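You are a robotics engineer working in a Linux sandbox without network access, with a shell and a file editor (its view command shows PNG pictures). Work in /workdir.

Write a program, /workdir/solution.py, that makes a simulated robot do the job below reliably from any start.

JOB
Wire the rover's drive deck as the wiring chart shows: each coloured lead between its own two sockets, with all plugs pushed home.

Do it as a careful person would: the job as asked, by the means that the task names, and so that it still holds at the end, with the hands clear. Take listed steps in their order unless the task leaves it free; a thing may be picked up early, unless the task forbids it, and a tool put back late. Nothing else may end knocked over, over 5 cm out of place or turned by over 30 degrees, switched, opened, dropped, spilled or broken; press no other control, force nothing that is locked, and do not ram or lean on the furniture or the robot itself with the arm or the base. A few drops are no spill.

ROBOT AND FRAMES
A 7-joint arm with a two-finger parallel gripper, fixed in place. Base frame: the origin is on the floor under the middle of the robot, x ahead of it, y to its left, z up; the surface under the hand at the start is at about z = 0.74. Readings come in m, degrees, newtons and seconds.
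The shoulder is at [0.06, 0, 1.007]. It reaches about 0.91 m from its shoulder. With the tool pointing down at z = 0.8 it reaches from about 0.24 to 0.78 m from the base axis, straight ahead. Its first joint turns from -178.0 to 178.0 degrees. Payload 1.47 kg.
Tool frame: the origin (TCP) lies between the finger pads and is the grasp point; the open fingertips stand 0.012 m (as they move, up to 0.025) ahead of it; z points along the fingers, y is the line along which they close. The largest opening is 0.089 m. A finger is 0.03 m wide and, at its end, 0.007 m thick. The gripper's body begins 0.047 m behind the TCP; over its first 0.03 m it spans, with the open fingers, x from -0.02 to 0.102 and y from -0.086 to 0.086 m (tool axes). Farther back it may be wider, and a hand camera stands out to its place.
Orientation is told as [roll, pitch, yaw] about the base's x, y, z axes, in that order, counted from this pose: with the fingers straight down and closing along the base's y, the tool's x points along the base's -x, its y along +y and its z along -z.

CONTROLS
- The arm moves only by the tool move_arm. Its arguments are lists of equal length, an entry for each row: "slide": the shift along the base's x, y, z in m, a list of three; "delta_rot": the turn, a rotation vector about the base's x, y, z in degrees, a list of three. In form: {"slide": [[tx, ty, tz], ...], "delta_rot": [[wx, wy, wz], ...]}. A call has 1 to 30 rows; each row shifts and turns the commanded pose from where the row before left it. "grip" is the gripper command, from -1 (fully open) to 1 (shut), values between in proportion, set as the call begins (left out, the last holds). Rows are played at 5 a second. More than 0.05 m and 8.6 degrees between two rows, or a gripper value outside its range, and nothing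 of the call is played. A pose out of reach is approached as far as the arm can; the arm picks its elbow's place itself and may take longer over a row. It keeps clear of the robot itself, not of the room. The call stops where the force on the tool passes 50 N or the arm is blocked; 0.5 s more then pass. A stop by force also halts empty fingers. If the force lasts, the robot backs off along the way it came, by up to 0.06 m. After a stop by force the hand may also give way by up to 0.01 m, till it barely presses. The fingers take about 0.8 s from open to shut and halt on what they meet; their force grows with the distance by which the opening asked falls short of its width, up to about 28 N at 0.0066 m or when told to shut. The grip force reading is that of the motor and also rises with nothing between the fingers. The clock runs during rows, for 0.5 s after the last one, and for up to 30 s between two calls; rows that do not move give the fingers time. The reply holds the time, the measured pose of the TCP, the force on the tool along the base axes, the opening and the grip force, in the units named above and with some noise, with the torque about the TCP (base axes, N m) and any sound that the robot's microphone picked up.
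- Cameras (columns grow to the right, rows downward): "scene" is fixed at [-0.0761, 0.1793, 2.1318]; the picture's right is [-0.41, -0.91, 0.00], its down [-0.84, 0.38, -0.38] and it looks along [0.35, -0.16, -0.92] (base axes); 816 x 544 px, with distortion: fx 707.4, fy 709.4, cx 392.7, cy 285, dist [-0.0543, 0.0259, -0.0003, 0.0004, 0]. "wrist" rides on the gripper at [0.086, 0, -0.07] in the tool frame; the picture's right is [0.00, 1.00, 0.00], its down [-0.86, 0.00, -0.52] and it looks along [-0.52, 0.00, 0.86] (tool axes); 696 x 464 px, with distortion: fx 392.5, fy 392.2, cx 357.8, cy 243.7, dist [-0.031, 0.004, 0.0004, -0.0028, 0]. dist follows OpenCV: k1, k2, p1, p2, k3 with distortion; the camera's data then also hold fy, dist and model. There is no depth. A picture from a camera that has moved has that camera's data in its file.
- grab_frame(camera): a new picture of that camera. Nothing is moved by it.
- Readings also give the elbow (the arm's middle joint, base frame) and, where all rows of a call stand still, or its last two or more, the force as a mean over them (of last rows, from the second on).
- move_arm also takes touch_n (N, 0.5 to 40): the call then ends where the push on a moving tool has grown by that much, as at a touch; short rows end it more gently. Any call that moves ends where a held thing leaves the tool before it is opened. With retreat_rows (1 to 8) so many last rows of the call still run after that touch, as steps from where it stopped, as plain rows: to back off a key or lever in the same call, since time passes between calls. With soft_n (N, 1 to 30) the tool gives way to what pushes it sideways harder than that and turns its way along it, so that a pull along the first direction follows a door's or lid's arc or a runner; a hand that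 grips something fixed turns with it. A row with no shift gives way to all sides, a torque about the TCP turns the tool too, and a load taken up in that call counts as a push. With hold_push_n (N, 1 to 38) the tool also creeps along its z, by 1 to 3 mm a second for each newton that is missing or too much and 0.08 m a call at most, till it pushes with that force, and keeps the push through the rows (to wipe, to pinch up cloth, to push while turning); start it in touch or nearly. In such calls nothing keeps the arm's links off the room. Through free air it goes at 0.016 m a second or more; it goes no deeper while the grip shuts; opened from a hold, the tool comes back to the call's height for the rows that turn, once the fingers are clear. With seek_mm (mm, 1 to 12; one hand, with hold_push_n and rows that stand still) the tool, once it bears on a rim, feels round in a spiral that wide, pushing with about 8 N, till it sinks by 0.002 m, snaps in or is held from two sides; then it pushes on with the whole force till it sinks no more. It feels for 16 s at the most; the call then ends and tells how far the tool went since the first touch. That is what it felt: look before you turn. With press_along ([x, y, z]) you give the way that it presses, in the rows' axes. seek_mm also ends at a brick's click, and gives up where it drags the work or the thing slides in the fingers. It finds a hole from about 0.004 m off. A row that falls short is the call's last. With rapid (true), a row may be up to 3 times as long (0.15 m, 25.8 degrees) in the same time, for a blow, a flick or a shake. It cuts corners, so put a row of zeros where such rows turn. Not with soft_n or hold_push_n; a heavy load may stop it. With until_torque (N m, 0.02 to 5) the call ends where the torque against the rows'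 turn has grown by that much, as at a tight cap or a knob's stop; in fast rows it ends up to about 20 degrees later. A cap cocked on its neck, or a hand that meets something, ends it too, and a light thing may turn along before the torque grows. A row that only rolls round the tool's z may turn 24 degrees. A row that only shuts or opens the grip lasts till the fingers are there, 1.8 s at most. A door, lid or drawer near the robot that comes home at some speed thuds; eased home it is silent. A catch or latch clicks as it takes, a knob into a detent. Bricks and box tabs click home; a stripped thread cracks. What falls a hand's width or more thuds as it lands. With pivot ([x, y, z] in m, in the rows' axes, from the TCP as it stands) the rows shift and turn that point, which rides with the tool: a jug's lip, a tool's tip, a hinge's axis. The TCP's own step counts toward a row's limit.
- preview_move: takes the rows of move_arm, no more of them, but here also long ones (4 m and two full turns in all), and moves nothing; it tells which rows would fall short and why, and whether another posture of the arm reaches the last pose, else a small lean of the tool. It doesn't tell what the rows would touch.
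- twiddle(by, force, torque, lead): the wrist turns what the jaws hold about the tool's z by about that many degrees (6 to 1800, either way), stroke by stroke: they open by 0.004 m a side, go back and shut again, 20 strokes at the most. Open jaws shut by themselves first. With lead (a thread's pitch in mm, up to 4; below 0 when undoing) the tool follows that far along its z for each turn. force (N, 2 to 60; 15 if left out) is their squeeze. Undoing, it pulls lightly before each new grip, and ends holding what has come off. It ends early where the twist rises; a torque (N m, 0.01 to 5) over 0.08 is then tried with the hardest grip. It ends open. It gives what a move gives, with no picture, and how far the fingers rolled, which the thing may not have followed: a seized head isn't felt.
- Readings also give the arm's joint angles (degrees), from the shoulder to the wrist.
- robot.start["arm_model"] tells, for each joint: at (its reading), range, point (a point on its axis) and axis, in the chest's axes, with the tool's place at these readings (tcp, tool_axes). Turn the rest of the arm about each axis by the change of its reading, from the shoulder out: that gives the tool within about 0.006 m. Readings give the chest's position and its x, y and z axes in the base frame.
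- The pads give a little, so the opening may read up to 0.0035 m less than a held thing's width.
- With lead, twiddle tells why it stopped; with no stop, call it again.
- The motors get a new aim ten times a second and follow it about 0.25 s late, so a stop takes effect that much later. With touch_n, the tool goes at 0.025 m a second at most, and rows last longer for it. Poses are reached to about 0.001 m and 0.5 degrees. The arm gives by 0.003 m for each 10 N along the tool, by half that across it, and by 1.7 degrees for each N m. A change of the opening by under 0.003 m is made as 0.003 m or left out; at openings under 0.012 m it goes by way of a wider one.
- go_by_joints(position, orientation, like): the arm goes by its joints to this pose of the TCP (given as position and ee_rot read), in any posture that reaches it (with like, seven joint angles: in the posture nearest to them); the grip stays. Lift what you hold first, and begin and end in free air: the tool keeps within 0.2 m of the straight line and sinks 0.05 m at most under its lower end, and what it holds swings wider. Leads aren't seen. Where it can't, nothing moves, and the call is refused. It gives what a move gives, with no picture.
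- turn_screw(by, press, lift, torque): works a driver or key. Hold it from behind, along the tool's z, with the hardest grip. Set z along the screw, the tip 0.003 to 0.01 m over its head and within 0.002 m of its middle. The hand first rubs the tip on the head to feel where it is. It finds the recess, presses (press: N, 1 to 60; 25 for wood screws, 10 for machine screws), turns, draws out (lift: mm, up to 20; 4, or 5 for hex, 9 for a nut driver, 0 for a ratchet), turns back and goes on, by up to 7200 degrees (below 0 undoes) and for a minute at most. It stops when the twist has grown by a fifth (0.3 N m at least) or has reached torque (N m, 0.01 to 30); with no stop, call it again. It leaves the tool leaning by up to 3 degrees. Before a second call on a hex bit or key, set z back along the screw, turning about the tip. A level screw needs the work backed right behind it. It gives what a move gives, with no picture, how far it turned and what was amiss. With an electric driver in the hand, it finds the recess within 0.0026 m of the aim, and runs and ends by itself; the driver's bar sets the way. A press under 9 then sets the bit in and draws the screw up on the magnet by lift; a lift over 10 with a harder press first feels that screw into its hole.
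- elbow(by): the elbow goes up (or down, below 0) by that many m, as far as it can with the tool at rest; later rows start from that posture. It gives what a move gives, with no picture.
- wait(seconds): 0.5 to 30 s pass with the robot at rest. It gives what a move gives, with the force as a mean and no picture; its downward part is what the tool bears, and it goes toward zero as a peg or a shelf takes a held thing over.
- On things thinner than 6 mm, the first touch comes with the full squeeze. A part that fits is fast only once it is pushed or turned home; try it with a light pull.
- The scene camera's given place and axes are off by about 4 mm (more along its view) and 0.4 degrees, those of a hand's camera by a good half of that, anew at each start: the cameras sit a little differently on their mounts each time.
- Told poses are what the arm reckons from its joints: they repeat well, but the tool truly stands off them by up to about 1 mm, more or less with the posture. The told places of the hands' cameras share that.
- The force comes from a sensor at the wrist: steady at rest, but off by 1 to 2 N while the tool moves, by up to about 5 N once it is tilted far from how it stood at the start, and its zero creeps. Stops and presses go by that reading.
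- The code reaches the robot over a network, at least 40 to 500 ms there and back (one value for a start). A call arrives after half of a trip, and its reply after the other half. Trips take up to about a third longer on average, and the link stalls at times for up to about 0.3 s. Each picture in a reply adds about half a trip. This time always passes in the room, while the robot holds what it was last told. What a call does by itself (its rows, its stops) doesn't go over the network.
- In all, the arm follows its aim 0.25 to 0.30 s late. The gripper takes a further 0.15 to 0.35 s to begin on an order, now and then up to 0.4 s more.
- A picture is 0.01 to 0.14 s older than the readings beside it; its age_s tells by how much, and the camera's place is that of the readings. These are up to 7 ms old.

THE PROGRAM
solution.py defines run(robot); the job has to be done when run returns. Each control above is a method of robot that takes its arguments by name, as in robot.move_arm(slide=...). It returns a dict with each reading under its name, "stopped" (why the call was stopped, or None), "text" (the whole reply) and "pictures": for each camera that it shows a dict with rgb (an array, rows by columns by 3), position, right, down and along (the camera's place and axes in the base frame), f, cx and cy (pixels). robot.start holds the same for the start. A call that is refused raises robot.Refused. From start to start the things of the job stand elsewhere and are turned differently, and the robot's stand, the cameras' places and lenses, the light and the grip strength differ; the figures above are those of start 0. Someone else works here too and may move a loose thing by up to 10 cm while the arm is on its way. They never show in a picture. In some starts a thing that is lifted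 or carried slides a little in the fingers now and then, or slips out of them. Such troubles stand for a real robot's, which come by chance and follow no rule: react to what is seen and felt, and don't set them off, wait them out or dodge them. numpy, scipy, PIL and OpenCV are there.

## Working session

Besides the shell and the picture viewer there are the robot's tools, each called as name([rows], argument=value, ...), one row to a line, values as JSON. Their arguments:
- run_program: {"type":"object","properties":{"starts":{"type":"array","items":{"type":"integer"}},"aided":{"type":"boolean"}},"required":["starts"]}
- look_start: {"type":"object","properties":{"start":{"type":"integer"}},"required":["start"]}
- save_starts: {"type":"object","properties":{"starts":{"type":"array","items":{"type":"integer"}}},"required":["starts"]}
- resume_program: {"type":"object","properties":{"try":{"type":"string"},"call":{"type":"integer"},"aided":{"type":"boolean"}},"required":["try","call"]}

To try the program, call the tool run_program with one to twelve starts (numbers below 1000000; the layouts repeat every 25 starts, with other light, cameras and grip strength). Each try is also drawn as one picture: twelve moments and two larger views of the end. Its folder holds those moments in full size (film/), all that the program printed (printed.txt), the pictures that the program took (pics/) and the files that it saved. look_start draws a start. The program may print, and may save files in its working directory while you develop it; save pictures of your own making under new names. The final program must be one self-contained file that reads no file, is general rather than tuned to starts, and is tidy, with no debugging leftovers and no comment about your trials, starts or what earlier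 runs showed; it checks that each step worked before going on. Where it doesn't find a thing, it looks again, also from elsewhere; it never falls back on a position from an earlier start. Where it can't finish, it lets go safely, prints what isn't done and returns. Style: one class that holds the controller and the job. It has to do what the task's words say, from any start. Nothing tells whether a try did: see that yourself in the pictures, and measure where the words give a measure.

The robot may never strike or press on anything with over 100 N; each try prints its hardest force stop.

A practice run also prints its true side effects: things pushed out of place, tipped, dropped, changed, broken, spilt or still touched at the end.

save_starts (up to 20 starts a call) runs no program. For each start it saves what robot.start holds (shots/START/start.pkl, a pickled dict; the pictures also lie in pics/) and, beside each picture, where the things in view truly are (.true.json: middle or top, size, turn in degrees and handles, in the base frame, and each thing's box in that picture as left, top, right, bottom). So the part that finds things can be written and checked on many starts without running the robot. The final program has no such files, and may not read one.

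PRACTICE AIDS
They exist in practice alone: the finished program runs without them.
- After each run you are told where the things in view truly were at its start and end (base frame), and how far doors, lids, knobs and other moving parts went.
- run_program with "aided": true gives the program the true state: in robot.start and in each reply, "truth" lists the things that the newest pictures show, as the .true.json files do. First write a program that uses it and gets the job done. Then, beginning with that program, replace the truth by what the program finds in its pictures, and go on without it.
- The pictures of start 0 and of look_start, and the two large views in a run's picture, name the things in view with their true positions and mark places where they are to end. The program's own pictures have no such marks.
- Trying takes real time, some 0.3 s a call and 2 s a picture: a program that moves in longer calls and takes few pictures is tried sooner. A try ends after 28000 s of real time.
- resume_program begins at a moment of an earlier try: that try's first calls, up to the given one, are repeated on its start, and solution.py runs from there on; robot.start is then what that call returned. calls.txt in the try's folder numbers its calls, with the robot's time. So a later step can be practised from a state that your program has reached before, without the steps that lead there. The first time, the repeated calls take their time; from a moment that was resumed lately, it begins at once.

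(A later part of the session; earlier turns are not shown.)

View /workdir/v/a.png

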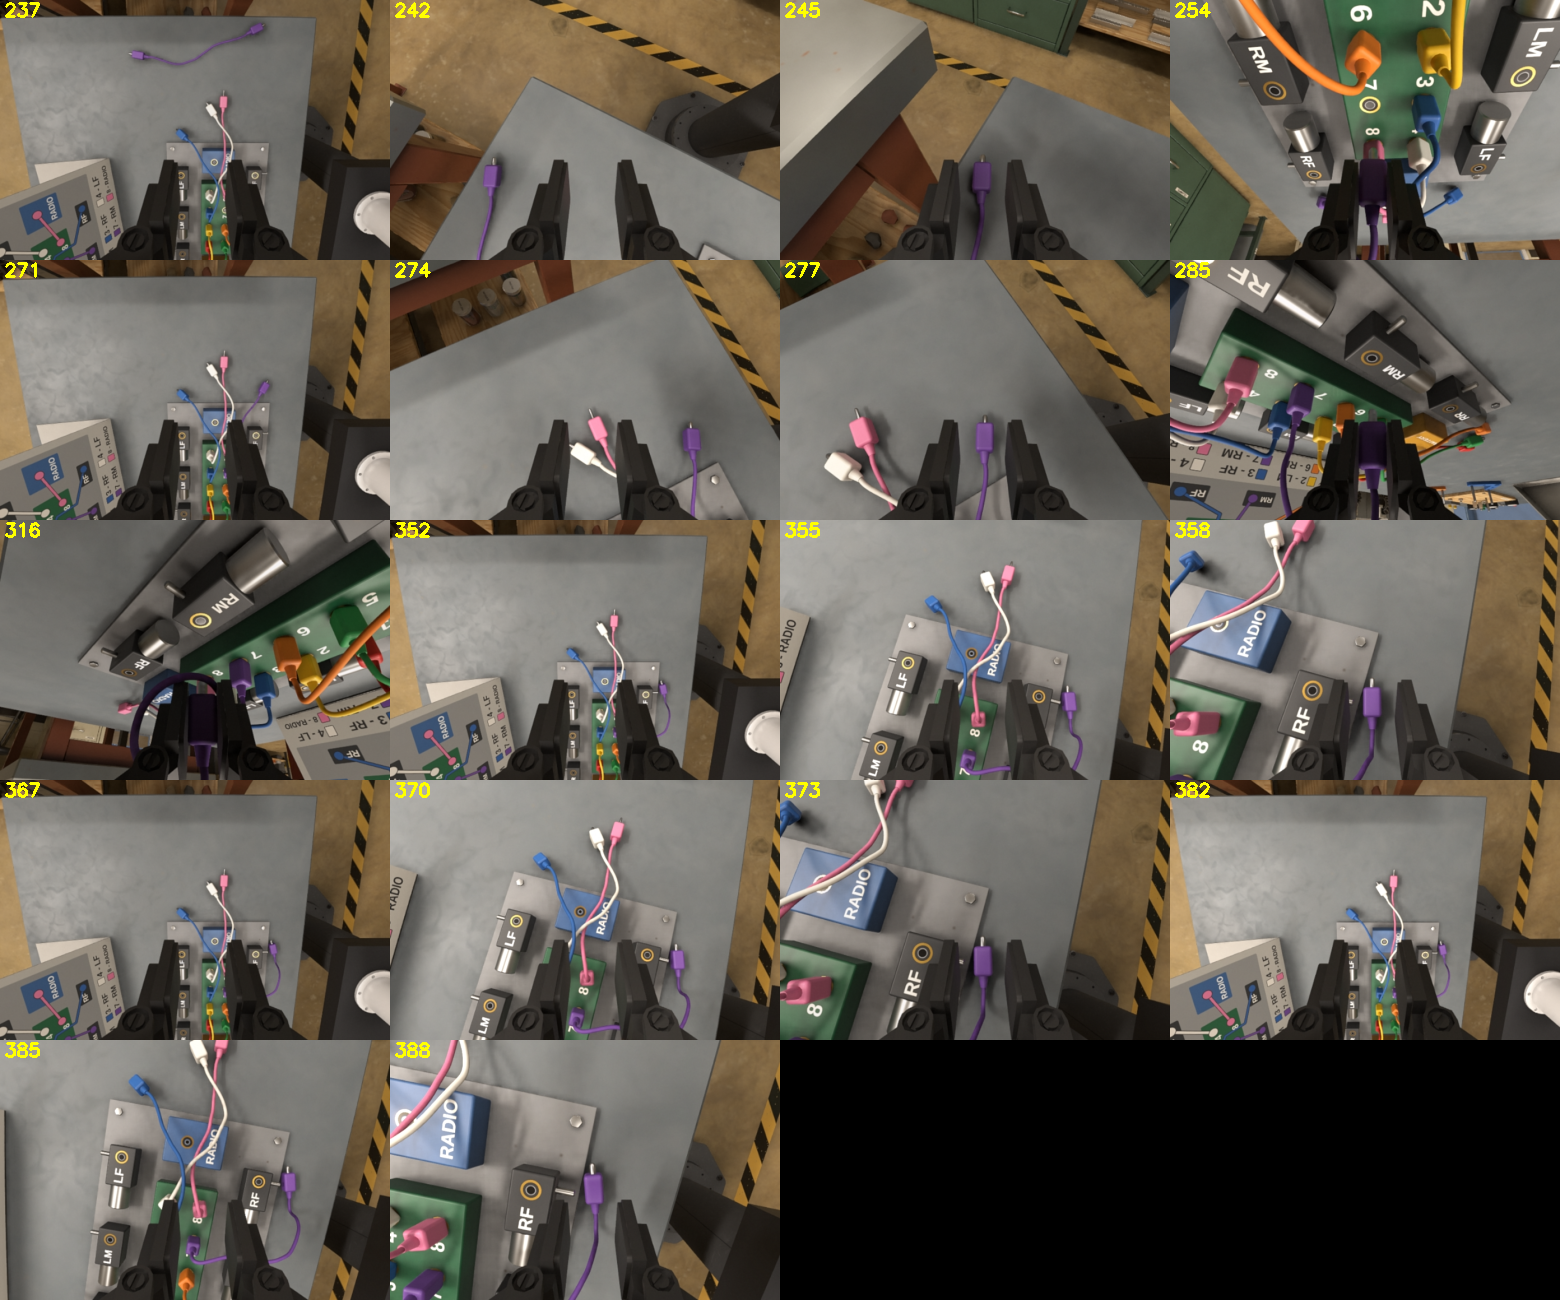

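View /workdir/v/b.png

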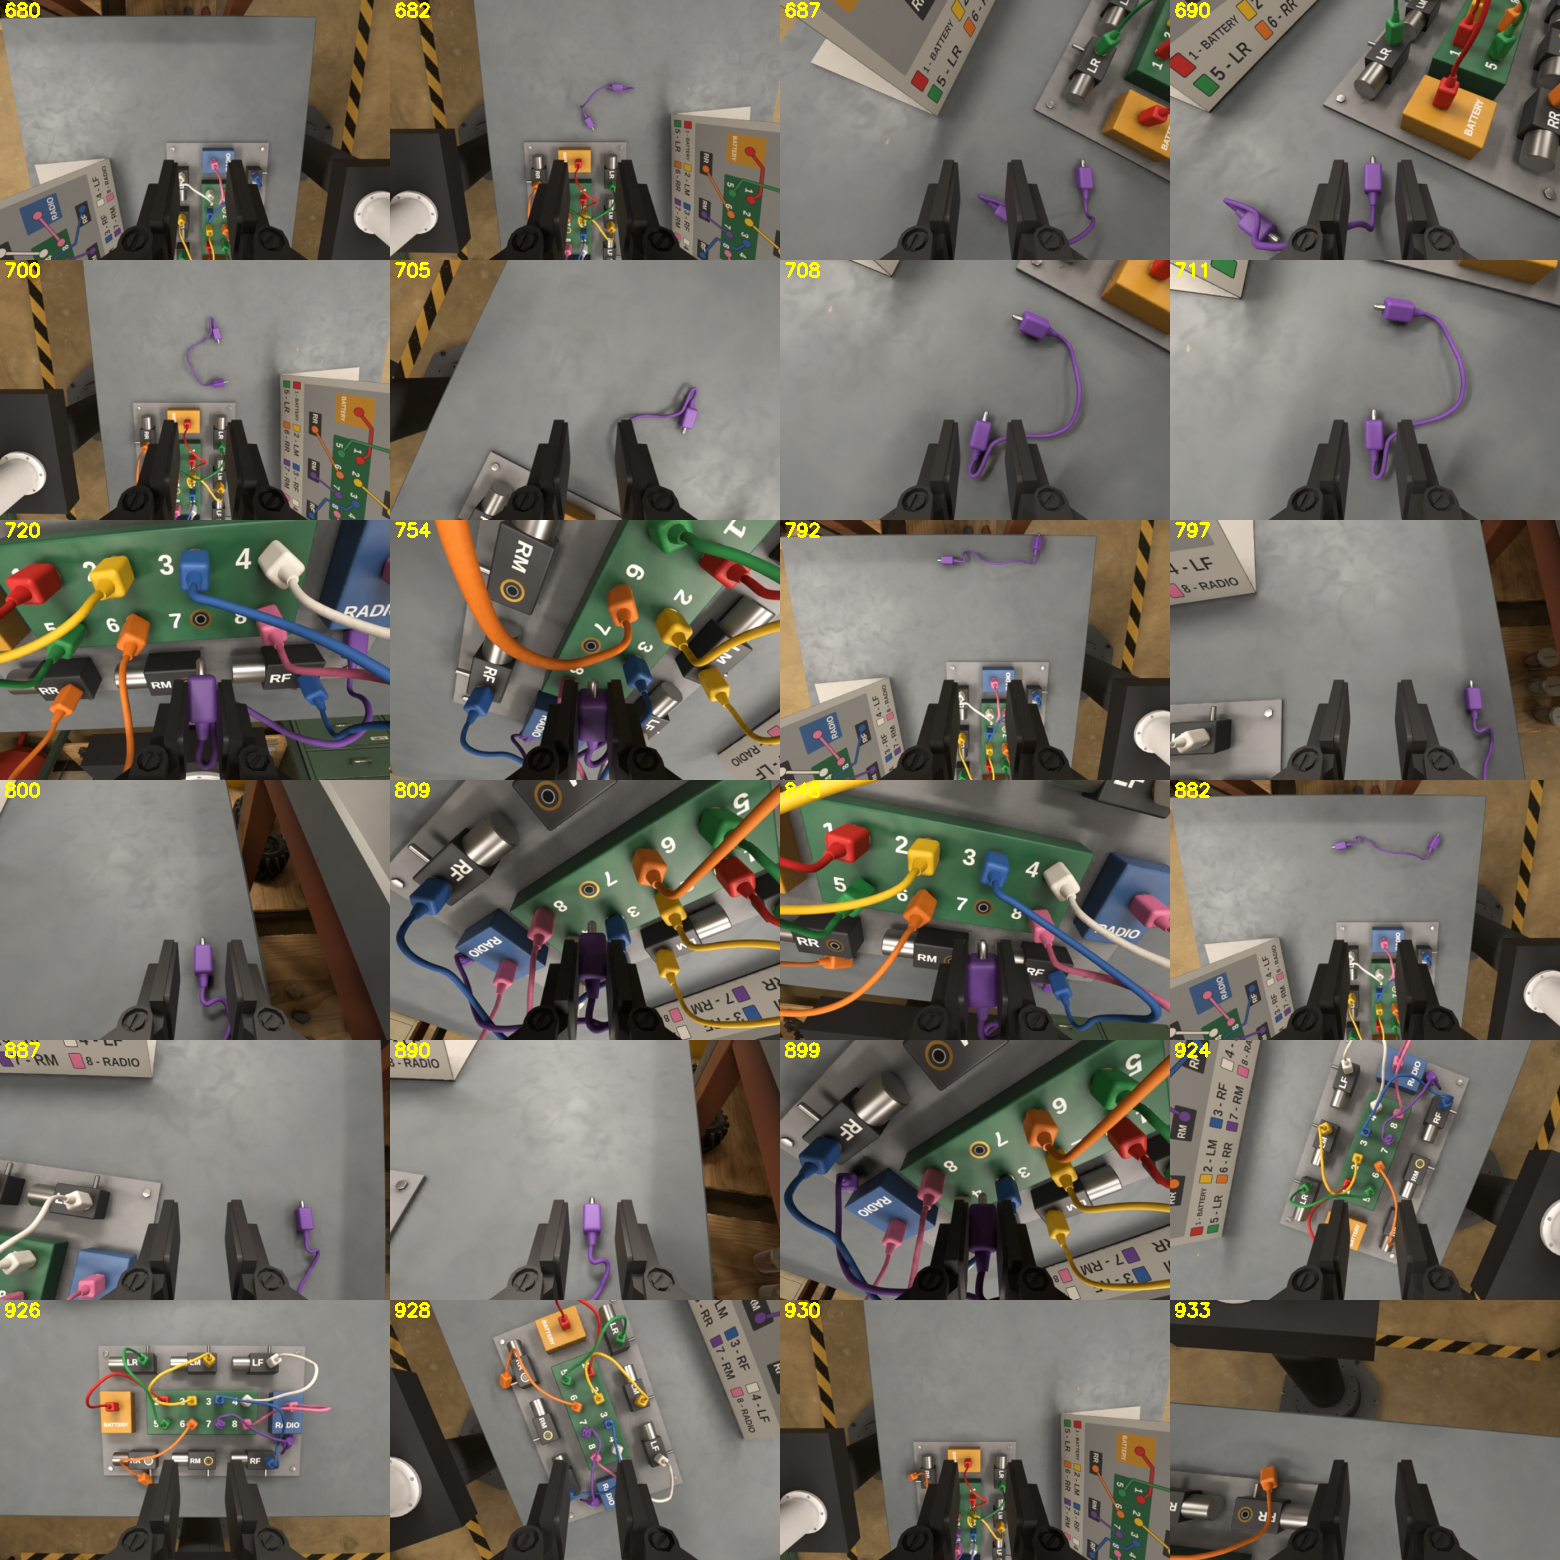

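```bash
cd /workdir && cmp solution.py old/final_b.py && echo same && wc -l solution.py && python3 -c "import ast;t=ast.parse(open('solution.py').read());print([ (type(n).__name__, getattr(n,'name','')) for n in t.body])" && grep -nE "open\(|truth|imwrite|np\.load|pickle|start [0-9]|trial" solution.py; ls; ls -d runs/* tries/* 2>/dev/null | tail -15
```

```text
same
1444 solution.py
[('Expr', ''), ('Import', ''), ('Import', ''), ('ImportFrom', ''), ('Import', ''), ('Import', ''), ('ImportFrom', ''), ('ImportFrom', ''), ('Assign', ''), ('Assign', ''), ('Assign', ''), ('Assign', ''), ('Assign', ''), ('Assign', ''), ('Assign', ''), ('Assign', ''), ('Assign', ''), ('Assign', ''), ('AugAssign', ''), ('Assign', ''), ('Assign', ''), ('Assign', ''), ('Assign', ''), ('Assign', ''), ('Assign', ''), ('Assign', ''), ('Assign', ''), ('Assign', ''), ('Assign', ''), ('Assign', ''), ('Assign', ''), ('Assign', ''), ('Assign', ''), ('Assign', ''), ('Assign', ''), ('Assign', ''), ('Assign', ''), ('Assign', ''), ('Assign', ''), ('Assign', ''), ('Assign', ''), ('Assign', ''), ('Assign', ''), ('FunctionDef', 'altered'), ('FunctionDef', 'turn'), ('FunctionDef', 'wrap'), ('FunctionDef', 'heading'), ('FunctionDef', 'bearing'), ('FunctionDef', 'unit'), ('FunctionDef', 'ramp'), ('FunctionDef', 'tool_axes'), ('FunctionDef', 'tool_angles'), ('FunctionDef', 'in_tool'), ('FunctionDef', 'grip_for'), ('FunctionDef', 'raised'), ('FunctionDef', 'at_height'), ('FunctionDef', 'spare_reach'), ('FunctionDef', 'drawn_in'), ('FunctionDef', 'hold_of'), ('FunctionDef', 'pivot_of'), ('FunctionDef', 'travel_for'), ('FunctionDef', 'swivelled'), ('FunctionDef', 'box_distance'), ('FunctionDef', 'segment_distance'), ('FunctionDef', 'plug_axes'), ('FunctionDef', 'corners'), ('FunctionDef', 'remounted'), ('FunctionDef',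 'project'), ('FunctionDef', 'rays'), ('FunctionDef', 'on_level'), ('FunctionDef', 'sample'), ('FunctionDef', 'level_grid'), ('FunctionDef', 'ring_centre'), ('FunctionDef', 'cover'), ('FunctionDef', 'finger_solids'), ('FunctionDef', 'table_white'), ('FunctionDef', 'develop'), ('FunctionDef', 'likeness'), ('FunctionDef', 'loose'), ('FunctionDef', 'outline'), ('FunctionDef', 'plug_solids'), ('FunctionDef', 'patch_round'), ('FunctionDef', 'fit_plug'), ('FunctionDef', 'locate_plug'), ('FunctionDef', 'slopes'), ('FunctionDef', 'lumps'), ('FunctionDef', 'bare'), ('FunctionDef', 'one_lead'), ('FunctionDef', 'crossings'), ('FunctionDef', 'socket_empty'), ('FunctionDef', 'chart_points'), ('FunctionDef', 'drawn'), ('FunctionDef', 'find_chart'), ('FunctionDef', 'read_dots'), ('ClassDef', 'Wiring'), ('FunctionDef', 'run')]
354:            trial = start + change * units
355:            solids = plug_solids(trial)
359:            under_pin = trial[2] - (length - radius) * np.sin(np.radians(trial[4])) - radius
363:            return np.hstack(errors + [min(lowest, 0) / .0007, afloat, firm * trial[4] / 60, firm * trial[5] / 20])
801:        def misfit(trial):
802:            deck, axes = self.deck + trial[:3] / 1000, turn([0, 0, trial[3]])
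803:            errors = [project(remounted(shot, trial[4:]), deck + places @ axes.T) - pixels
805:            return np.concatenate([np.vstack(errors).ravel(), trial[4:7] / 10, trial[7:]])
__pycache__
build.sh
cal.pkl
crop.py
dev.py
dev2.py
dev3.py
devtail.py
ed.py
geo.py
lefts.py
lib.py
lib2.py
m1.py
m2.py
m_deep.py
m_hoist.py
m_push.py
mont.py
odd.py
old
pics
runs
shots
show.py
solution.py
src
start0
sumup.py
t_24.py
t_cal.py
t_chart0.py
t_col.py
t_corner.py
t_cross.py
t_dis.py
t_drift.py
t_edge.py
t_empty.py
t_fans.py
t_find.py
t_first.py
t_gap.py
t_hand.py
t_lay.py
t_loc.py
t_moved.py
t_pat.py
t_plan.py
t_purp.py
t_push.py
t_push2.py
t_see.py
t_slide.py
t_sw.py
t_under.py
t_warm.py
t_z.py
v
runs/037_start121
runs/037_start122
runs/037_start92
runs/038_start137
runs/038_start138
runs/038_start139
runs/038_start140
runs/038_start141
runs/038_start142
runs/038_start143
runs/038_start144
runs/038_start145
runs/038_start146
runs/038_start147
runs/038_start148
```

```bash
cd /workdir && sed -n 1,520p solution.py
```

```text
"""Wires the rover's drive deck after the chart that stands behind it.

The hand camera finds the deck, reads the chart and finds each plug. First one plug of each lead is taken off
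the table, with the hand leaning back, and trailed to the hub, so that the other is left lying beside the deck;
then those go to their own sockets. A plug's pin is felt into the socket and pushed until it has snapped and
sinks no more. Where the hand has no room to bring the pin upright, the plug is swivelled in the socket between
the eased fingers.
"""
import contextlib
import itertools
from types import SimpleNamespace

import cv2
import numpy as np
from scipy.optimize import least_squares, linear_sum_assignment, minimize
from scipy.spatial.transform import Rotation

UP = np.array([0.0, 0.0, 1.0])
STILL = np.zeros(3)
TABLE = .74

# The deck, about the middle of the hub's top: x towards the chart, y towards the battery.
HUB = {'1': (.020, .0645), '2': (.020, .0175), '3': (.020, -.0295), '4': (.020, -.0765),
       '5': (-.020, .0645), '6': (-.020, .0175), '7': (-.020, -.0295), '8': (-.020, -.0765)}
MOTORS = {'LR': (.088, .0985), 'LM': (.088, -.0115), 'LF': (.088, -.1215),
          'RR': (-.088, .0985), 'RM': (-.088, -.0115), 'RF': (-.088, -.1215)}
OUTER = {'BATTERY': (.010, .1555), 'RADIO': (.010, -.1545), **MOTORS}
SOCKETS = {**HUB, **OUTER}
DECK_HEIGHT = .0325
PLATE, BOLT = (.125, .195, .004), (.110, .180, .008)
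# Its blocks: x from and to, y from and to, and the lead colours that a block may be taken for.
BLOCKS = [(-.039, .039, -.099, .099, ('green',)), (-.038, .038, .127, .183, ('orange', 'yellow')),
          (-.038, .038, -.183, -.127, ('blue',))]
BLOCKS += [(x - .016, x + .016, y - .014, y + .068, ()) for x, y in MOTORS.values()]

# Room that is left to the counter beyond the table's right edge: from which y outwards, and up to which height.
COUNTER = ((-.492, .1), (-.58, .3))
# The bearing in which the cord from a socket of the hub leaves room for those beside it.
FAN = {'1': 76, '2': 68, '3': -68, '4': -82, '5': 104, '6': 110, '7': -118, '8': -92}

# The chart: half its width, its length up the slope, its lean, its stand's depth, and how it draws the deck.
CHART = SimpleNamespace(half=.21, length=.30, lean=30.0, foot=.16, middle=.1675, squeeze=.84)

# The leads: hue from and to, and the usual saturation, with the table taken as neutral.
COLOURS = {'red': (-7, 13, .66), 'orange': (15, 38, .66), 'yellow': (40, 72, .62), 'green': (100, 165, .48),
           'blue': (200, 242, .52), 'purple': (252, 305, .47), 'pink': (315, 352, .40), 'white': None}

# A plug, about the middle of its body and along its pin.
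PINS = {colour: (.0275, .0015) if colour == 'pink' else (.024, .0025) for colour in COLOURS}  # its tip, its radius
BODY = np.array([np.multiply(side, np.array([.0095, .0055, .0055]) + .0025 * np.array(way) / np.linalg.norm(way))
                 for side in itertools.product((-1, 1), repeat=3)
                 for way in itertools.product((0, 1), repeat=3) if any(way)])
SLEEVE, STUB = (np.array([(x, r * np.cos(a), r * np.sin(a)) for x, r in ends for a in np.arange(8) * np.pi / 4])
                for ends in (((-.011, .0045), (-.022, .0031)), ((-.020, .0021), (-.029, .0021))))

BLEED = .6  # pixels by which a colour spreads past its edge

# The hand, in the tool frame.
LENS = np.array([.086, 0.0, -.070])
LENS_TILT = 31.0
FINGERTIP = .0245
HEEL = -.015
FINGER_ENDS = np.array([(x, y, FINGERTIP) for x in (HEEL, -HEEL) for y in (-.016, .016)])
SHOULDER = np.array([.06, 0.0, 1.007])
# Balls that take up the fingers, then the rest of the hand and the wrist with a margin: x, y, z, radius.
FINGER_BALLS = np.array([(x, side * y, z, r) for side in (-1, 1) for y, z, r in ((.016, .0205, .004), (.021, 0, .008))
                         for x in (-.015 + r, 0, .015 - r)])
HAND_BALLS = np.array([(x, side * y, z, r) for side in (-1, 1) for x, y, z, r in
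                       ((0, .035, -.03, .022), (0, .04, -.06, .026), (.045, .015, -.068, .022),
                        (.086, .012, -.068, .022), (.086, .035, -.068, .022))]
                      + [(0, 0, z, .053) for z in (-.11, -.15, -.19, -.23, -.26)])
WRIST = SimpleNamespace(behind=.247, aside=.076, radius=.065, nearest=.21, farthest=.635, swing=168)
WIDEST, AJAR = .0889, .026
LEVER = (.0285, .010)  # where a plug swivels in eased fingers: behind its tip, and towards the camera
PROUD = .015  # how far the middle of a seated plug's body stands over its socket
HOVER, OVER_LEADS, OVER_ARCHES = .045, .125, .16  # heights over the deck
SPAN = .22  # how far from its socket a lead's free end comes to lie
SLANT = 4  # the lean with which a pin is set in, since the push tips the hand the other way
STEEPEST = 68  # the largest angle between pin and fingers with which a plug can be set in


def altered(record, **changes):
    return SimpleNamespace(**{**vars(record), **changes})


def turn(vector):
    """The matrix of a rotation vector in degrees."""
    return Rotation.from_rotvec(vector, degrees=True).as_matrix()


def wrap(angle):
    return (angle + 180) % 360 - 180


def heading(angle):
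    return np.array([np.cos(np.radians(angle)), np.sin(np.radians(angle)), 0.0])


def bearing(vector):
    return np.degrees(np.arctan2(vector[1], vector[0]))


def unit(vector):
    return vector / (np.linalg.norm(vector, axis=-1, keepdims=True) + 1e-12)


def ramp(value, low, high):
    return np.clip((value - low) / (high - low), 0, 1)


def tool_axes(yaw, tilt):
    """The tool frame with the camera's side towards yaw and the fingers swung that way by tilt."""
    return turn([0, 0, yaw]) @ turn([0, -tilt, 0]) @ np.diag([1.0, -1.0, -1.0])


def tool_angles(axes):
    """The yaw and tilt of a tool frame."""
    return np.degrees([np.arctan2(axes[0, 1], -axes[1, 1]), np.arctan2(axes[2, 0], -axes[2, 2])])


def in_tool(angle):
    """The way that lies by an angle from the tool's z towards its x."""
    return np.array([np.sin(np.radians(angle)), 0.0, np.cos(np.radians(angle))])


def grip_for(opening):
    return float(np.clip(1 - 2 * opening / WIDEST, -1, 1))


def raised(pose, height):
    return (pose[0] + height * UP, *pose[1:])


def at_height(pose, z):
    return (np.array([*pose[0][:2], z]), *pose[1:])


def spare_reach(place, yaw, tilt):
    """How far a pose lies within what the arm and its last joint can reach; below zero outside it."""
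    way = tool_axes(yaw, tilt)[:, 2]
    back = place - WRIST.behind * way - SHOULDER
    wrist = back - WRIST.aside * unit(back - (back @ way) * way)
    return min(WRIST.farthest - np.linalg.norm(wrist), np.linalg.norm(back[:2]) - WRIST.nearest,
               (WRIST.swing + 1 - abs(wrap(yaw - bearing(place - SHOULDER)))) / 100)


def drawn_in(place, yaw, tilt):
    """A pose shifted to or from the robot as far as it takes to be well within reach."""
    out = heading(bearing(place - SHOULDER))
    shifts = sorted(np.arange(-.3, .15, .01), key=abs)
    return place + out * next((s for s in shifts if spare_reach(place + s * out, yaw, tilt) > .009), 0), yaw, tilt


def hold_of(colour, middle, angle):
    """How a plug sits in the fingers: its tip in the tool frame, and its pin's angle from the tool's z."""
    return SimpleNamespace(colour=colour, tip=middle + PINS[colour][0] * in_tool(angle), angle=angle, tries=0)


def pivot_of(hold):
    """The point, in the tool frame, about which a held plug swivels."""
    return hold.tip - LEVER[0] * in_tool(hold.angle) + LEVER[1] * in_tool(hold.angle + 90)


def travel_for(lean):
    """How far the fingers have to move on to bring a leaning plug upright on its tip."""
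    return LEVER[0] * np.sin(np.radians(lean)) + LEVER[1] * (1 - np.cos(np.radians(lean)))


def swivelled(hold, by):
    """A hold after the plug has swivelled by an angle."""
    pivot = pivot_of(hold)
    return altered(hold, tip=pivot + turn([0, -by, 0]) @ (hold.tip - pivot), angle=hold.angle - by)


def box_distance(points, low, high):
    beyond = np.maximum(np.subtract(low, points), np.subtract(points, high))
    return np.linalg.norm(np.maximum(beyond, 0), axis=-1) + np.minimum(beyond.max(-1), 0)


def segment_distance(points, start, end):
    """The level distance of points from a line between two places."""
    offset, line = (points - start)[..., :2], (end - start)[:2]
    return np.linalg.norm(offset - np.clip(offset @ line / (line @ line), 0, 1)[..., None] * line, axis=-1)


def plug_axes(plug):
    """A plug's frame; a plug is x, y, z of its body, the pin's bearing, its dip and its roll."""
    return Rotation.from_euler('ZYX', plug[3:6].T, degrees=True).as_matrix()


def corners(*spans):
    return np.array(list(itertools.product(*spans)))


def remounted(shot, mount):
    """The shot with its camera shifted (mm) and turned (degrees) in its own axes."""
    return altered(shot, place=shot.place + shot.axes @ mount[:3] / 1000, axes=shot.axes @ turn(mount[3:]))


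def project(shot, points):
    """Pixels of points; those far outside the view land far outside the picture."""
    local = (np.asarray(points) - shot.place) @ shot.axes
    depth = np.maximum(local[..., 2], 1e-3)
    x, y = np.clip(local[..., 0] / depth, -1.6, 1.6), np.clip(local[..., 1] / depth, -1.6, 1.6)
    k1, k2, p1, p2, k3 = shot.dist
    r = x * x + y * y
    gain = 1 + r * (k1 + r * (k2 + r * k3))
    lens = shot.lens
    return np.stack([lens[0, 0] * (x * gain + 2 * p1 * x * y + p2 * (r + 2 * x * x)) + lens[0, 2],
                     lens[1, 1] * (y * gain + 2 * p2 * x * y + p1 * (r + 2 * y * y)) + lens[1, 2]], -1)


def rays(shot, pixels):
    pixels = np.asarray(pixels, float)
    flat = cv2.undistortPoints(pixels.reshape(-1, 1, 2), shot.lens, shot.dist).reshape(pixels.shape)
    return unit(np.concatenate([flat, np.ones(flat.shape[:-1] + (1,))], -1) @ shot.axes.T)


def on_level(shot, pixels, z):
    way = rays(shot, pixels)
    return shot.place + way * ((z - shot.place[2]) / np.minimum(way[..., 2], -1e-3))[..., None]


def sample(shot, image, points, outside=0):
    """The values of an image of this shot at a two-dimensional array of points in the room."""
    at = project(shot, points).astype(np.float32)
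    return cv2.remap(image, at[..., 0], at[..., 1], cv2.INTER_LINEAR, borderValue=(outside,) * 3)


def level_grid(centre, half_x, half_y, step):
    x, y = np.meshgrid(np.arange(-half_x, half_x + step / 2, step), np.arange(-half_y, half_y + step / 2, step),
                       indexing='ij')
    return np.stack([x, y, 0 * x], -1) + centre


def ring_centre(shot, guess, reach):
    """The middle of the most round pattern within reach of a guessed socket, and how marked it is."""
    step, rim = .0004, .0095
    grid = level_grid(guess, reach + rim, reach + rim, step)
    if sample(shot, shot.clear, grid).min() < .99:
        return None, 0.0
    patch = np.sqrt(sample(shot, shot.rgb, grid))
    n = int(round(rim / step))
    radius = np.hypot(*np.mgrid[-n:n + 1, -n:n + 1])
    means = []
    for r in np.arange(4, n, 1.5):
        band = np.maximum(0, 1 - np.abs(radius - r) / 1.5).astype(np.float32)
        means.append(cv2.filter2D(patch, -1, band / band.sum())[n:-n, n:-n])
    score = (np.diff(means, axis=0) ** 2).sum((0, 3))
    i, j = np.unravel_index(score.argmax(), score.shape)
    if not (0 < i < score.shape[0] - 1 and 0 < j < score.shape[1] - 1):
        return None, 0.0
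    shift = [(a - c) / (2 * (a - 2 * b + c)) for a, b, c in (score[i - 1:i + 2, j], score[i, j - 1:j + 2])]
    return grid[i + n, j + n] + step * np.array(shift + [0]), float(score[i, j])


def cover(shot, solids):
    """A mask of the pixels that the convex hulls of some sets of points take up."""
    mask = np.zeros(shot.rgb.shape[:2], np.uint8)
    for points in solids:
        if ((points - shot.place) @ shot.axes[:, 2]).min() > .01:
            cv2.fillConvexPoly(mask, cv2.convexHull(project(shot, points).astype(np.int32)), 1)
    return mask.astype(np.float32)


def finger_solids(opening):
    """Hulls round the two fingers and their knuckles, in the tool frame."""
    tip = FINGERTIP + .002 - .012 * (opening / .089) ** 2
    inner = opening / 2 - .001
    parts = [np.vstack([corners((-.017, .017), (inner, inner + .011), (tip,)),
                        corners((-.017, .017), (inner, inner + .026), (tip - .035, tip - .07))]),
             corners((-.02, .02), (inner, inner + .042), (tip - .042, tip - .08))]
    return [part * (1, side, 1) for part in parts for side in (-1, 1)]


def table_white(shot):
    """The colour of the grey table, which fills most of the picture."""
    pixels = shot.rgb[shot.clear > .5][::7]
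    grey = (np.ptp(pixels, axis=1) < .22 * pixels.max(1)) & (pixels.max(1) > .2)
    return np.median(pixels[grey], axis=0)


def develop(shot, white):
    """Adds hue, saturation, value and the table's brightness nearby, all with the table taken as neutral."""
    shot.ceiling = 1 / white.max()
    rgb = np.minimum(shot.rgb / white, shot.ceiling).astype(np.float32)
    _, shot.tint, shot.value = cv2.split(cv2.cvtColor(rgb, cv2.COLOR_RGB2HSV))
    plain = (shot.tint < .18) * (shot.value > .5) * (shot.value < min(1.35, .9 * shot.ceiling)) * shot.clear + 1e-3
    size = (int(np.clip(.07 * shot.lens[0, 0] / shot.range, 35, 151)),) * 2
    shot.ground = cv2.blur(plain * np.clip(shot.value, .5, 1.35), size) / cv2.blur(plain, size)
    burnt = np.maximum(shot.rgb / white, (shot.rgb > .985) * 1.8 * shot.ground[..., None])
    shot.hsv = cv2.cvtColor(burnt.astype(np.float32), cv2.COLOR_RGB2HSV)


def likeness(shot, colour):
    """How much each pixel looks like a lead of this colour, from 0 to 1."""
    if colour not in shot.maps:
        if COLOURS[colour] is None:
            span = np.maximum(np.minimum(1.9 * shot.ground, shot.ceiling) - shot.ground, .15)
            found = ramp((shot.value - shot.ground) / span, .2, .6) * ramp(shot.tint, .24, .16)
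        else:
            hue, saturation, value = cv2.split(shot.hsv)
            low, high, usual = COLOURS[colour]
            off = np.abs(wrap(hue - (low + high) / 2)) - (high - low) / 2
            found = ramp(off, 2.5, -1.5) * ramp(saturation, .35 * usual, .7 * usual) * ramp(saturation * value, .08, .2)
        shot.maps[colour] = (found * shot.clear).astype(np.float32)
    return shot.maps[colour]


def loose(shot, colour):
    """The likeness to a lead, without the known things of its colour."""
    return likeness(shot, colour) * (1 - shot.mimics[colour])


def outline(shot, pixels, solids, blur):
    """How far each pixel lies inside the picture of some convex solids, from 0 to 1."""
    inside = np.zeros(len(pixels))
    for points in solids:
        hull = cv2.convexHull(project(shot, points).astype(np.float32))[:, 0].astype(float)
        normals = unit((np.roll(hull, -1, 0) - hull)[:, ::-1] * (1, -1))
        beyond = (pixels @ normals.T - (hull * normals).sum(1)).max(1)
        inside = np.maximum(inside, np.clip(.5 - (beyond - BLEED) / blur, 0, 1))
    return inside


def plug_solids(plug, parts=(BODY, SLEEVE, STUB)):
    axes = plug_axes(plug)
    return [plug[:3] + part @ axes.T for part in parts]


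def patch_round(shot, colour, point):
    """Pixels round a point, how much they look like the colour, how far they count, and pixels to a metre."""
    scale = shot.lens[0, 0] / max((point - shot.place) @ shot.axes[:, 2], .05)
    reach, step = .036 * scale, max(1, int(scale / 1100))
    offsets = np.mgrid[-int(reach):int(reach) + 1:step, -int(reach):int(reach) + 1:step].reshape(2, -1).T
    pixels = offsets[np.hypot(*offsets.T) < reach] + project(shot, point).astype(int)
    pixels = pixels[((pixels >= 0) & (pixels < shot.rgb.shape[1::-1])).all(1)]
    at = pixels[:, 1], pixels[:, 0]
    others = np.max([likeness(shot, other)[at] for other in COLOURS if other not in (colour, 'white')], axis=0)
    weight = shot.clear[at] * (1 - shot.mimics[colour][at]) * (1 - .6 * others)
    return pixels.astype(float), likeness(shot, colour)[at], weight, scale, step


def fit_plug(shots, colour, guess, table):
    """The pose of a loose plug that best explains the pictures, and how well it does so, up to 1."""
    units = np.array([.001, .001, .001, 4, 4, 8])
    plug = np.array(guess, float)
    for blur, flat in ((.005, False), (.0016, False), (.0016, True)):
        if flat and (abs(plug[4]) > 8 or plug[2] > table + .0115):
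            break
        patches = [patch_round(shot, colour, plug[:3]) for shot in shots]

        def misfit(change, start=plug, patches=patches, blur=blur, flat=flat):
            trial = start + change * units
            solids = plug_solids(trial)
            errors = [(outline(shot, pixels, solids, max(blur * scale, 2)) - like) * weight * step * 1100 / scale
                      for shot, (pixels, like, weight, scale, step) in zip(shots, patches)]
            length, radius = PINS[colour]
            under_pin = trial[2] - (length - radius) * np.sin(np.radians(trial[4])) - radius
            lowest = min(solids[0][:, 2].min(), under_pin) - table
            firm = 300 if flat else 1 if len(shots) > 1 else 3
            afloat = firm * np.arcsinh(lowest / .008) if len(shots) > 1 else lowest / .0003
            return np.hstack(errors + [min(lowest, 0) / .0007, afloat, firm * trial[4] / 60, firm * trial[5] / 20])

        plug = plug + units * least_squares(misfit, np.zeros(6), jac=slopes(misfit), max_nfev=12,
                                            xtol=1e-2, ftol=1e-3).x
    marks = []
    for shot, (pixels, like, weight, scale, step) in zip(shots, patches):
        body, tail = (outline(shot, pixels, plug_solids(plug, parts), 1) for parts in ((BODY,), (SLEEVE, STUB)))
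        rim = outline(shot, pixels, plug_solids(plug, (BODY * (1.4, 1.7, 1.7),)), 1) * (1 - body) * (1 - tail)
        tail = tail * (1 - body)
        fill, spill, cord = ((like * weight) @ part / (weight @ part + 1) for part in (body, rim, tail))
        seen = min(weight @ body / (.024 * .016), weight @ rim / (.024 * .016)) * (step / scale) ** 2
        marks.append((fill - spill - .5 * max(0.0, .5 - cord)) * ramp(seen, .2, .55))
    return plug, float(min(marks))


def locate_plug(shots, colour, lump, table):
    """The best fit of a plug, lying, tail up or standing, to a lump of its colour in the last picture."""
    sight = unit(lump - shots[-1].place)
    fits = []
    for dip in (0, 30, 65):
        rest = table + max(.008, .003 + .021 * np.sin(np.radians(dip)))
        heights = rest + (np.arange(0, .05, .004) if len(shots) > 1 else np.zeros(1))
        plugs = np.array([(*(lump + sight * (z - lump[2]) / sight[2]), yaw, dip, 0)
                          for z in heights for yaw in range(0, 360, 10)])
        spine = plugs[:, None, :3] - np.arange(-.008, .032, .003)[:, None] * plug_axes(plugs.T)[:, None, :, 0]
        score = sum(sample(shot, cv2.blur(likeness(shot, colour), (3, 3)), spine).mean(1) for shot in shots)
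        fits.append(fit_plug(shots, colour, plugs[score.argmax()], table))
        if fits[-1][1] > .85 or fits[-1][1] < .2:
            break
    return max(fits, key=lambda fit: fit[1])


def slopes(function, step=.15):
    """The Jacobian of a function by steps that are wide enough to see past the pixel grid."""
    def jacobian(at):
        here = function(at)
        return np.stack([(function(at + step * way) - here) / step for way in np.eye(len(at))], axis=1)
    return jacobian


def lumps(shot, colour, centre, reach, table):
    """Where patches of a colour that could be plugs show on the table, within reach of a point."""
    grid = level_grid(np.array([centre[0], centre[1], table + .009]), reach, reach, .0015)
    like = sample(shot, loose(shot, colour), grid)
    lump = cv2.GaussianBlur(like, (0, 0), 4) * (cv2.blur(like, (35, 35)) < .42)
    found = []
    while lump.max() > .45 and len(found) < 6:
        found.append(grid[np.unravel_index(lump.argmax(), lump.shape)])
        lump[np.linalg.norm(grid - found[-1], axis=-1) < .026] = 0
    return found


def bare(shot, points, colour=None):
    """How much of a two-dimensional array of points shows bare table, or else the lead of one colour."""
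    plain = ((shot.tint < .2) * (np.abs(shot.value / shot.ground - 1) < .3) * shot.clear).astype(np.float32)
    if colour:
        plain = np.maximum(plain, cv2.dilate(likeness(shot, colour), np.ones((5, 5))))
    return sample(shot, plain, points).mean()


def one_lead(shot, colour, first, second):
    """Whether two plugs are joined by a cord of their colour, which other leads may cross."""
    if not .03 < np.linalg.norm(first[:3] - second[:3]) < .31:
        return False
    cord = cv2.dilate((likeness(shot, colour) > .25).astype(np.uint8), np.ones((13, 13)))
    columns, rows = np.clip(project(shot, [first[:3], second[:3]]).astype(int), 0, np.array(cord.shape[::-1]) - 1).T
    return len(set(cv2.connectedComponents(cord)[1][rows, columns])) == 1


def crossings(shot, grid):
    """The pairs of leads on a part of the table of which the first lies over the second, and so cuts it in two."""
    pieces = {}
    for colour in COLOURS:
        seen = sample(shot, loose(shot, colour), grid) > .3
        _, labels, stats, _ = cv2.connectedComponentsWithStats(seen.astype(np.uint8))
        pieces[colour] = labels * (stats[labels, cv2.CC_STAT_AREA] > 80)

    def cuts(upper, lower):
        beside = cv2.dilate((pieces[upper] > 0).astype(np.uint8), np.ones((9, 9))) > 0
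        return len(set(pieces[lower][beside]) - {0})

    return [(upper, lower) for upper, lower in itertools.permutations(COLOURS, 2)
            if cuts(upper, lower) > max(1, cuts(lower, upper))]


def socket_empty(shot, mouth, colour):
    """Whether a picture shows a socket's ring, and no plug over it."""
    body = sample(shot, likeness(shot, colour), level_grid(mouth + PROUD * UP, .006, .006, .002)).mean()
    return body < .2 and ring_centre(shot, mouth, .002)[1] > .045


def chart_points(pose, across, along):
    """Points on the chart's face; its pose is x, y of the middle of its foot, z of the table, and its bearing."""
    pose = np.asarray(pose)[..., None, :]
    angle, lean = np.radians(pose[..., 3]), np.radians(CHART.lean)
    back = along * np.sin(lean)
    return np.stack([pose[..., 0] + back * np.cos(angle) - across * np.sin(angle),
                     pose[..., 1] + back * np.sin(angle) + across * np.cos(angle),
                     pose[..., 2] + along * np.cos(lean)], -1)


def drawn(pose, places):
    """Where the chart draws places of the deck."""
    places = np.asarray(places)
    return chart_points(pose, places[:, 1], CHART.middle + CHART.squeeze * places[:, 0])


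def find_chart(shot, near):
    """The chart's pose, from the green, amber and blue blocks that it draws, and how well they match."""
    def match(poses, blur, step):
        total = 0
        for x0, x1, y0, y1, colours in BLOCKS[:3]:
            places = corners(*(np.arange(low - .012 + step / 2, high + .012, step)
                               for low, high in ((x0, x1), (y0, y1))))
            inside = (places[:, 0] > x0) & (places[:, 0] < x1) & (places[:, 1] > y0) & (places[:, 1] < y1)
            like = sample(shot, maps[colours, blur], drawn(poses, places))
            total = total + (like[:, inside].mean(1) - like[:, ~inside].mean(1)) / 3
        return total

    maps = {(colours, blur): cv2.GaussianBlur(np.minimum(1, sum(likeness(shot, c) for c in colours)), (0, 0), blur)
            for *_, colours in BLOCKS[:3] for blur in (4, 1)}
    poses = np.append(near, 0) + corners(np.arange(-.09, .14, .012), np.arange(-.25, .25, .012), [0], range(-30, 31, 5))
    pose = poses[match(poses, 4, .012).argmax()]
    units = np.array([[.005, 0, 0, 0], [0, .005, 0, 0], [0, 0, 0, 2]])
    best = minimize(lambda change: -match((pose + change @ units)[None], 1, .003)[0], np.zeros(3), method='Nelder-Mead',
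                    options={'initial_simplex': np.vstack([np.zeros(3), np.eye(3)]), 'xatol': .05})
    return pose + best.x @ units, -best.fun


def read_dots(shot, pose, sockets):
    """Which socket the chart gives to each colour, or None unless each dot plainly has its own colour."""
    spread = corners((-.003, 0, .003), (-.003, 0, .003))
    dots = np.array([drawn(pose, np.array(place) + spread) for place in sockets.values()])
    if sample(shot, shot.clear, dots).min() < .99:
        return None
    pale = ramp(sample(shot, shot.tint, dots), .26, .18) * ramp(sample(shot, shot.value, dots), .7, .9)
    votes = np.array([(sample(shot, likeness(shot, colour), dots) if COLOURS[colour] else pale).mean(1)
                      for colour in COLOURS])
    rows, columns = linear_sum_assignment(-votes)
    if np.sort(votes[rows, columns])[1] < .5:
        return None
    return dict(zip(COLOURS, (list(sockets)[column] for column in columns)))


class Wiring:
    """The controller and the job.

    A pose is the place of the TCP, its yaw and its tilt. A step that does not work raises a RuntimeError.
    """

    def __init__(self, robot):
        self.robot = robot
        self.setbacks = (RuntimeError, robot.Refused)
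        self.heard = {'snap': 0, 'pop': 0}
        self.note(robot.start)
        self.mount = np.zeros(6)  # how the hand camera sits off its told place
        self.white = None  # the table's colour
        self.deck, self.skew, self.found_deck = (TABLE + DECK_HEIGHT) * UP, 0.0, False
```

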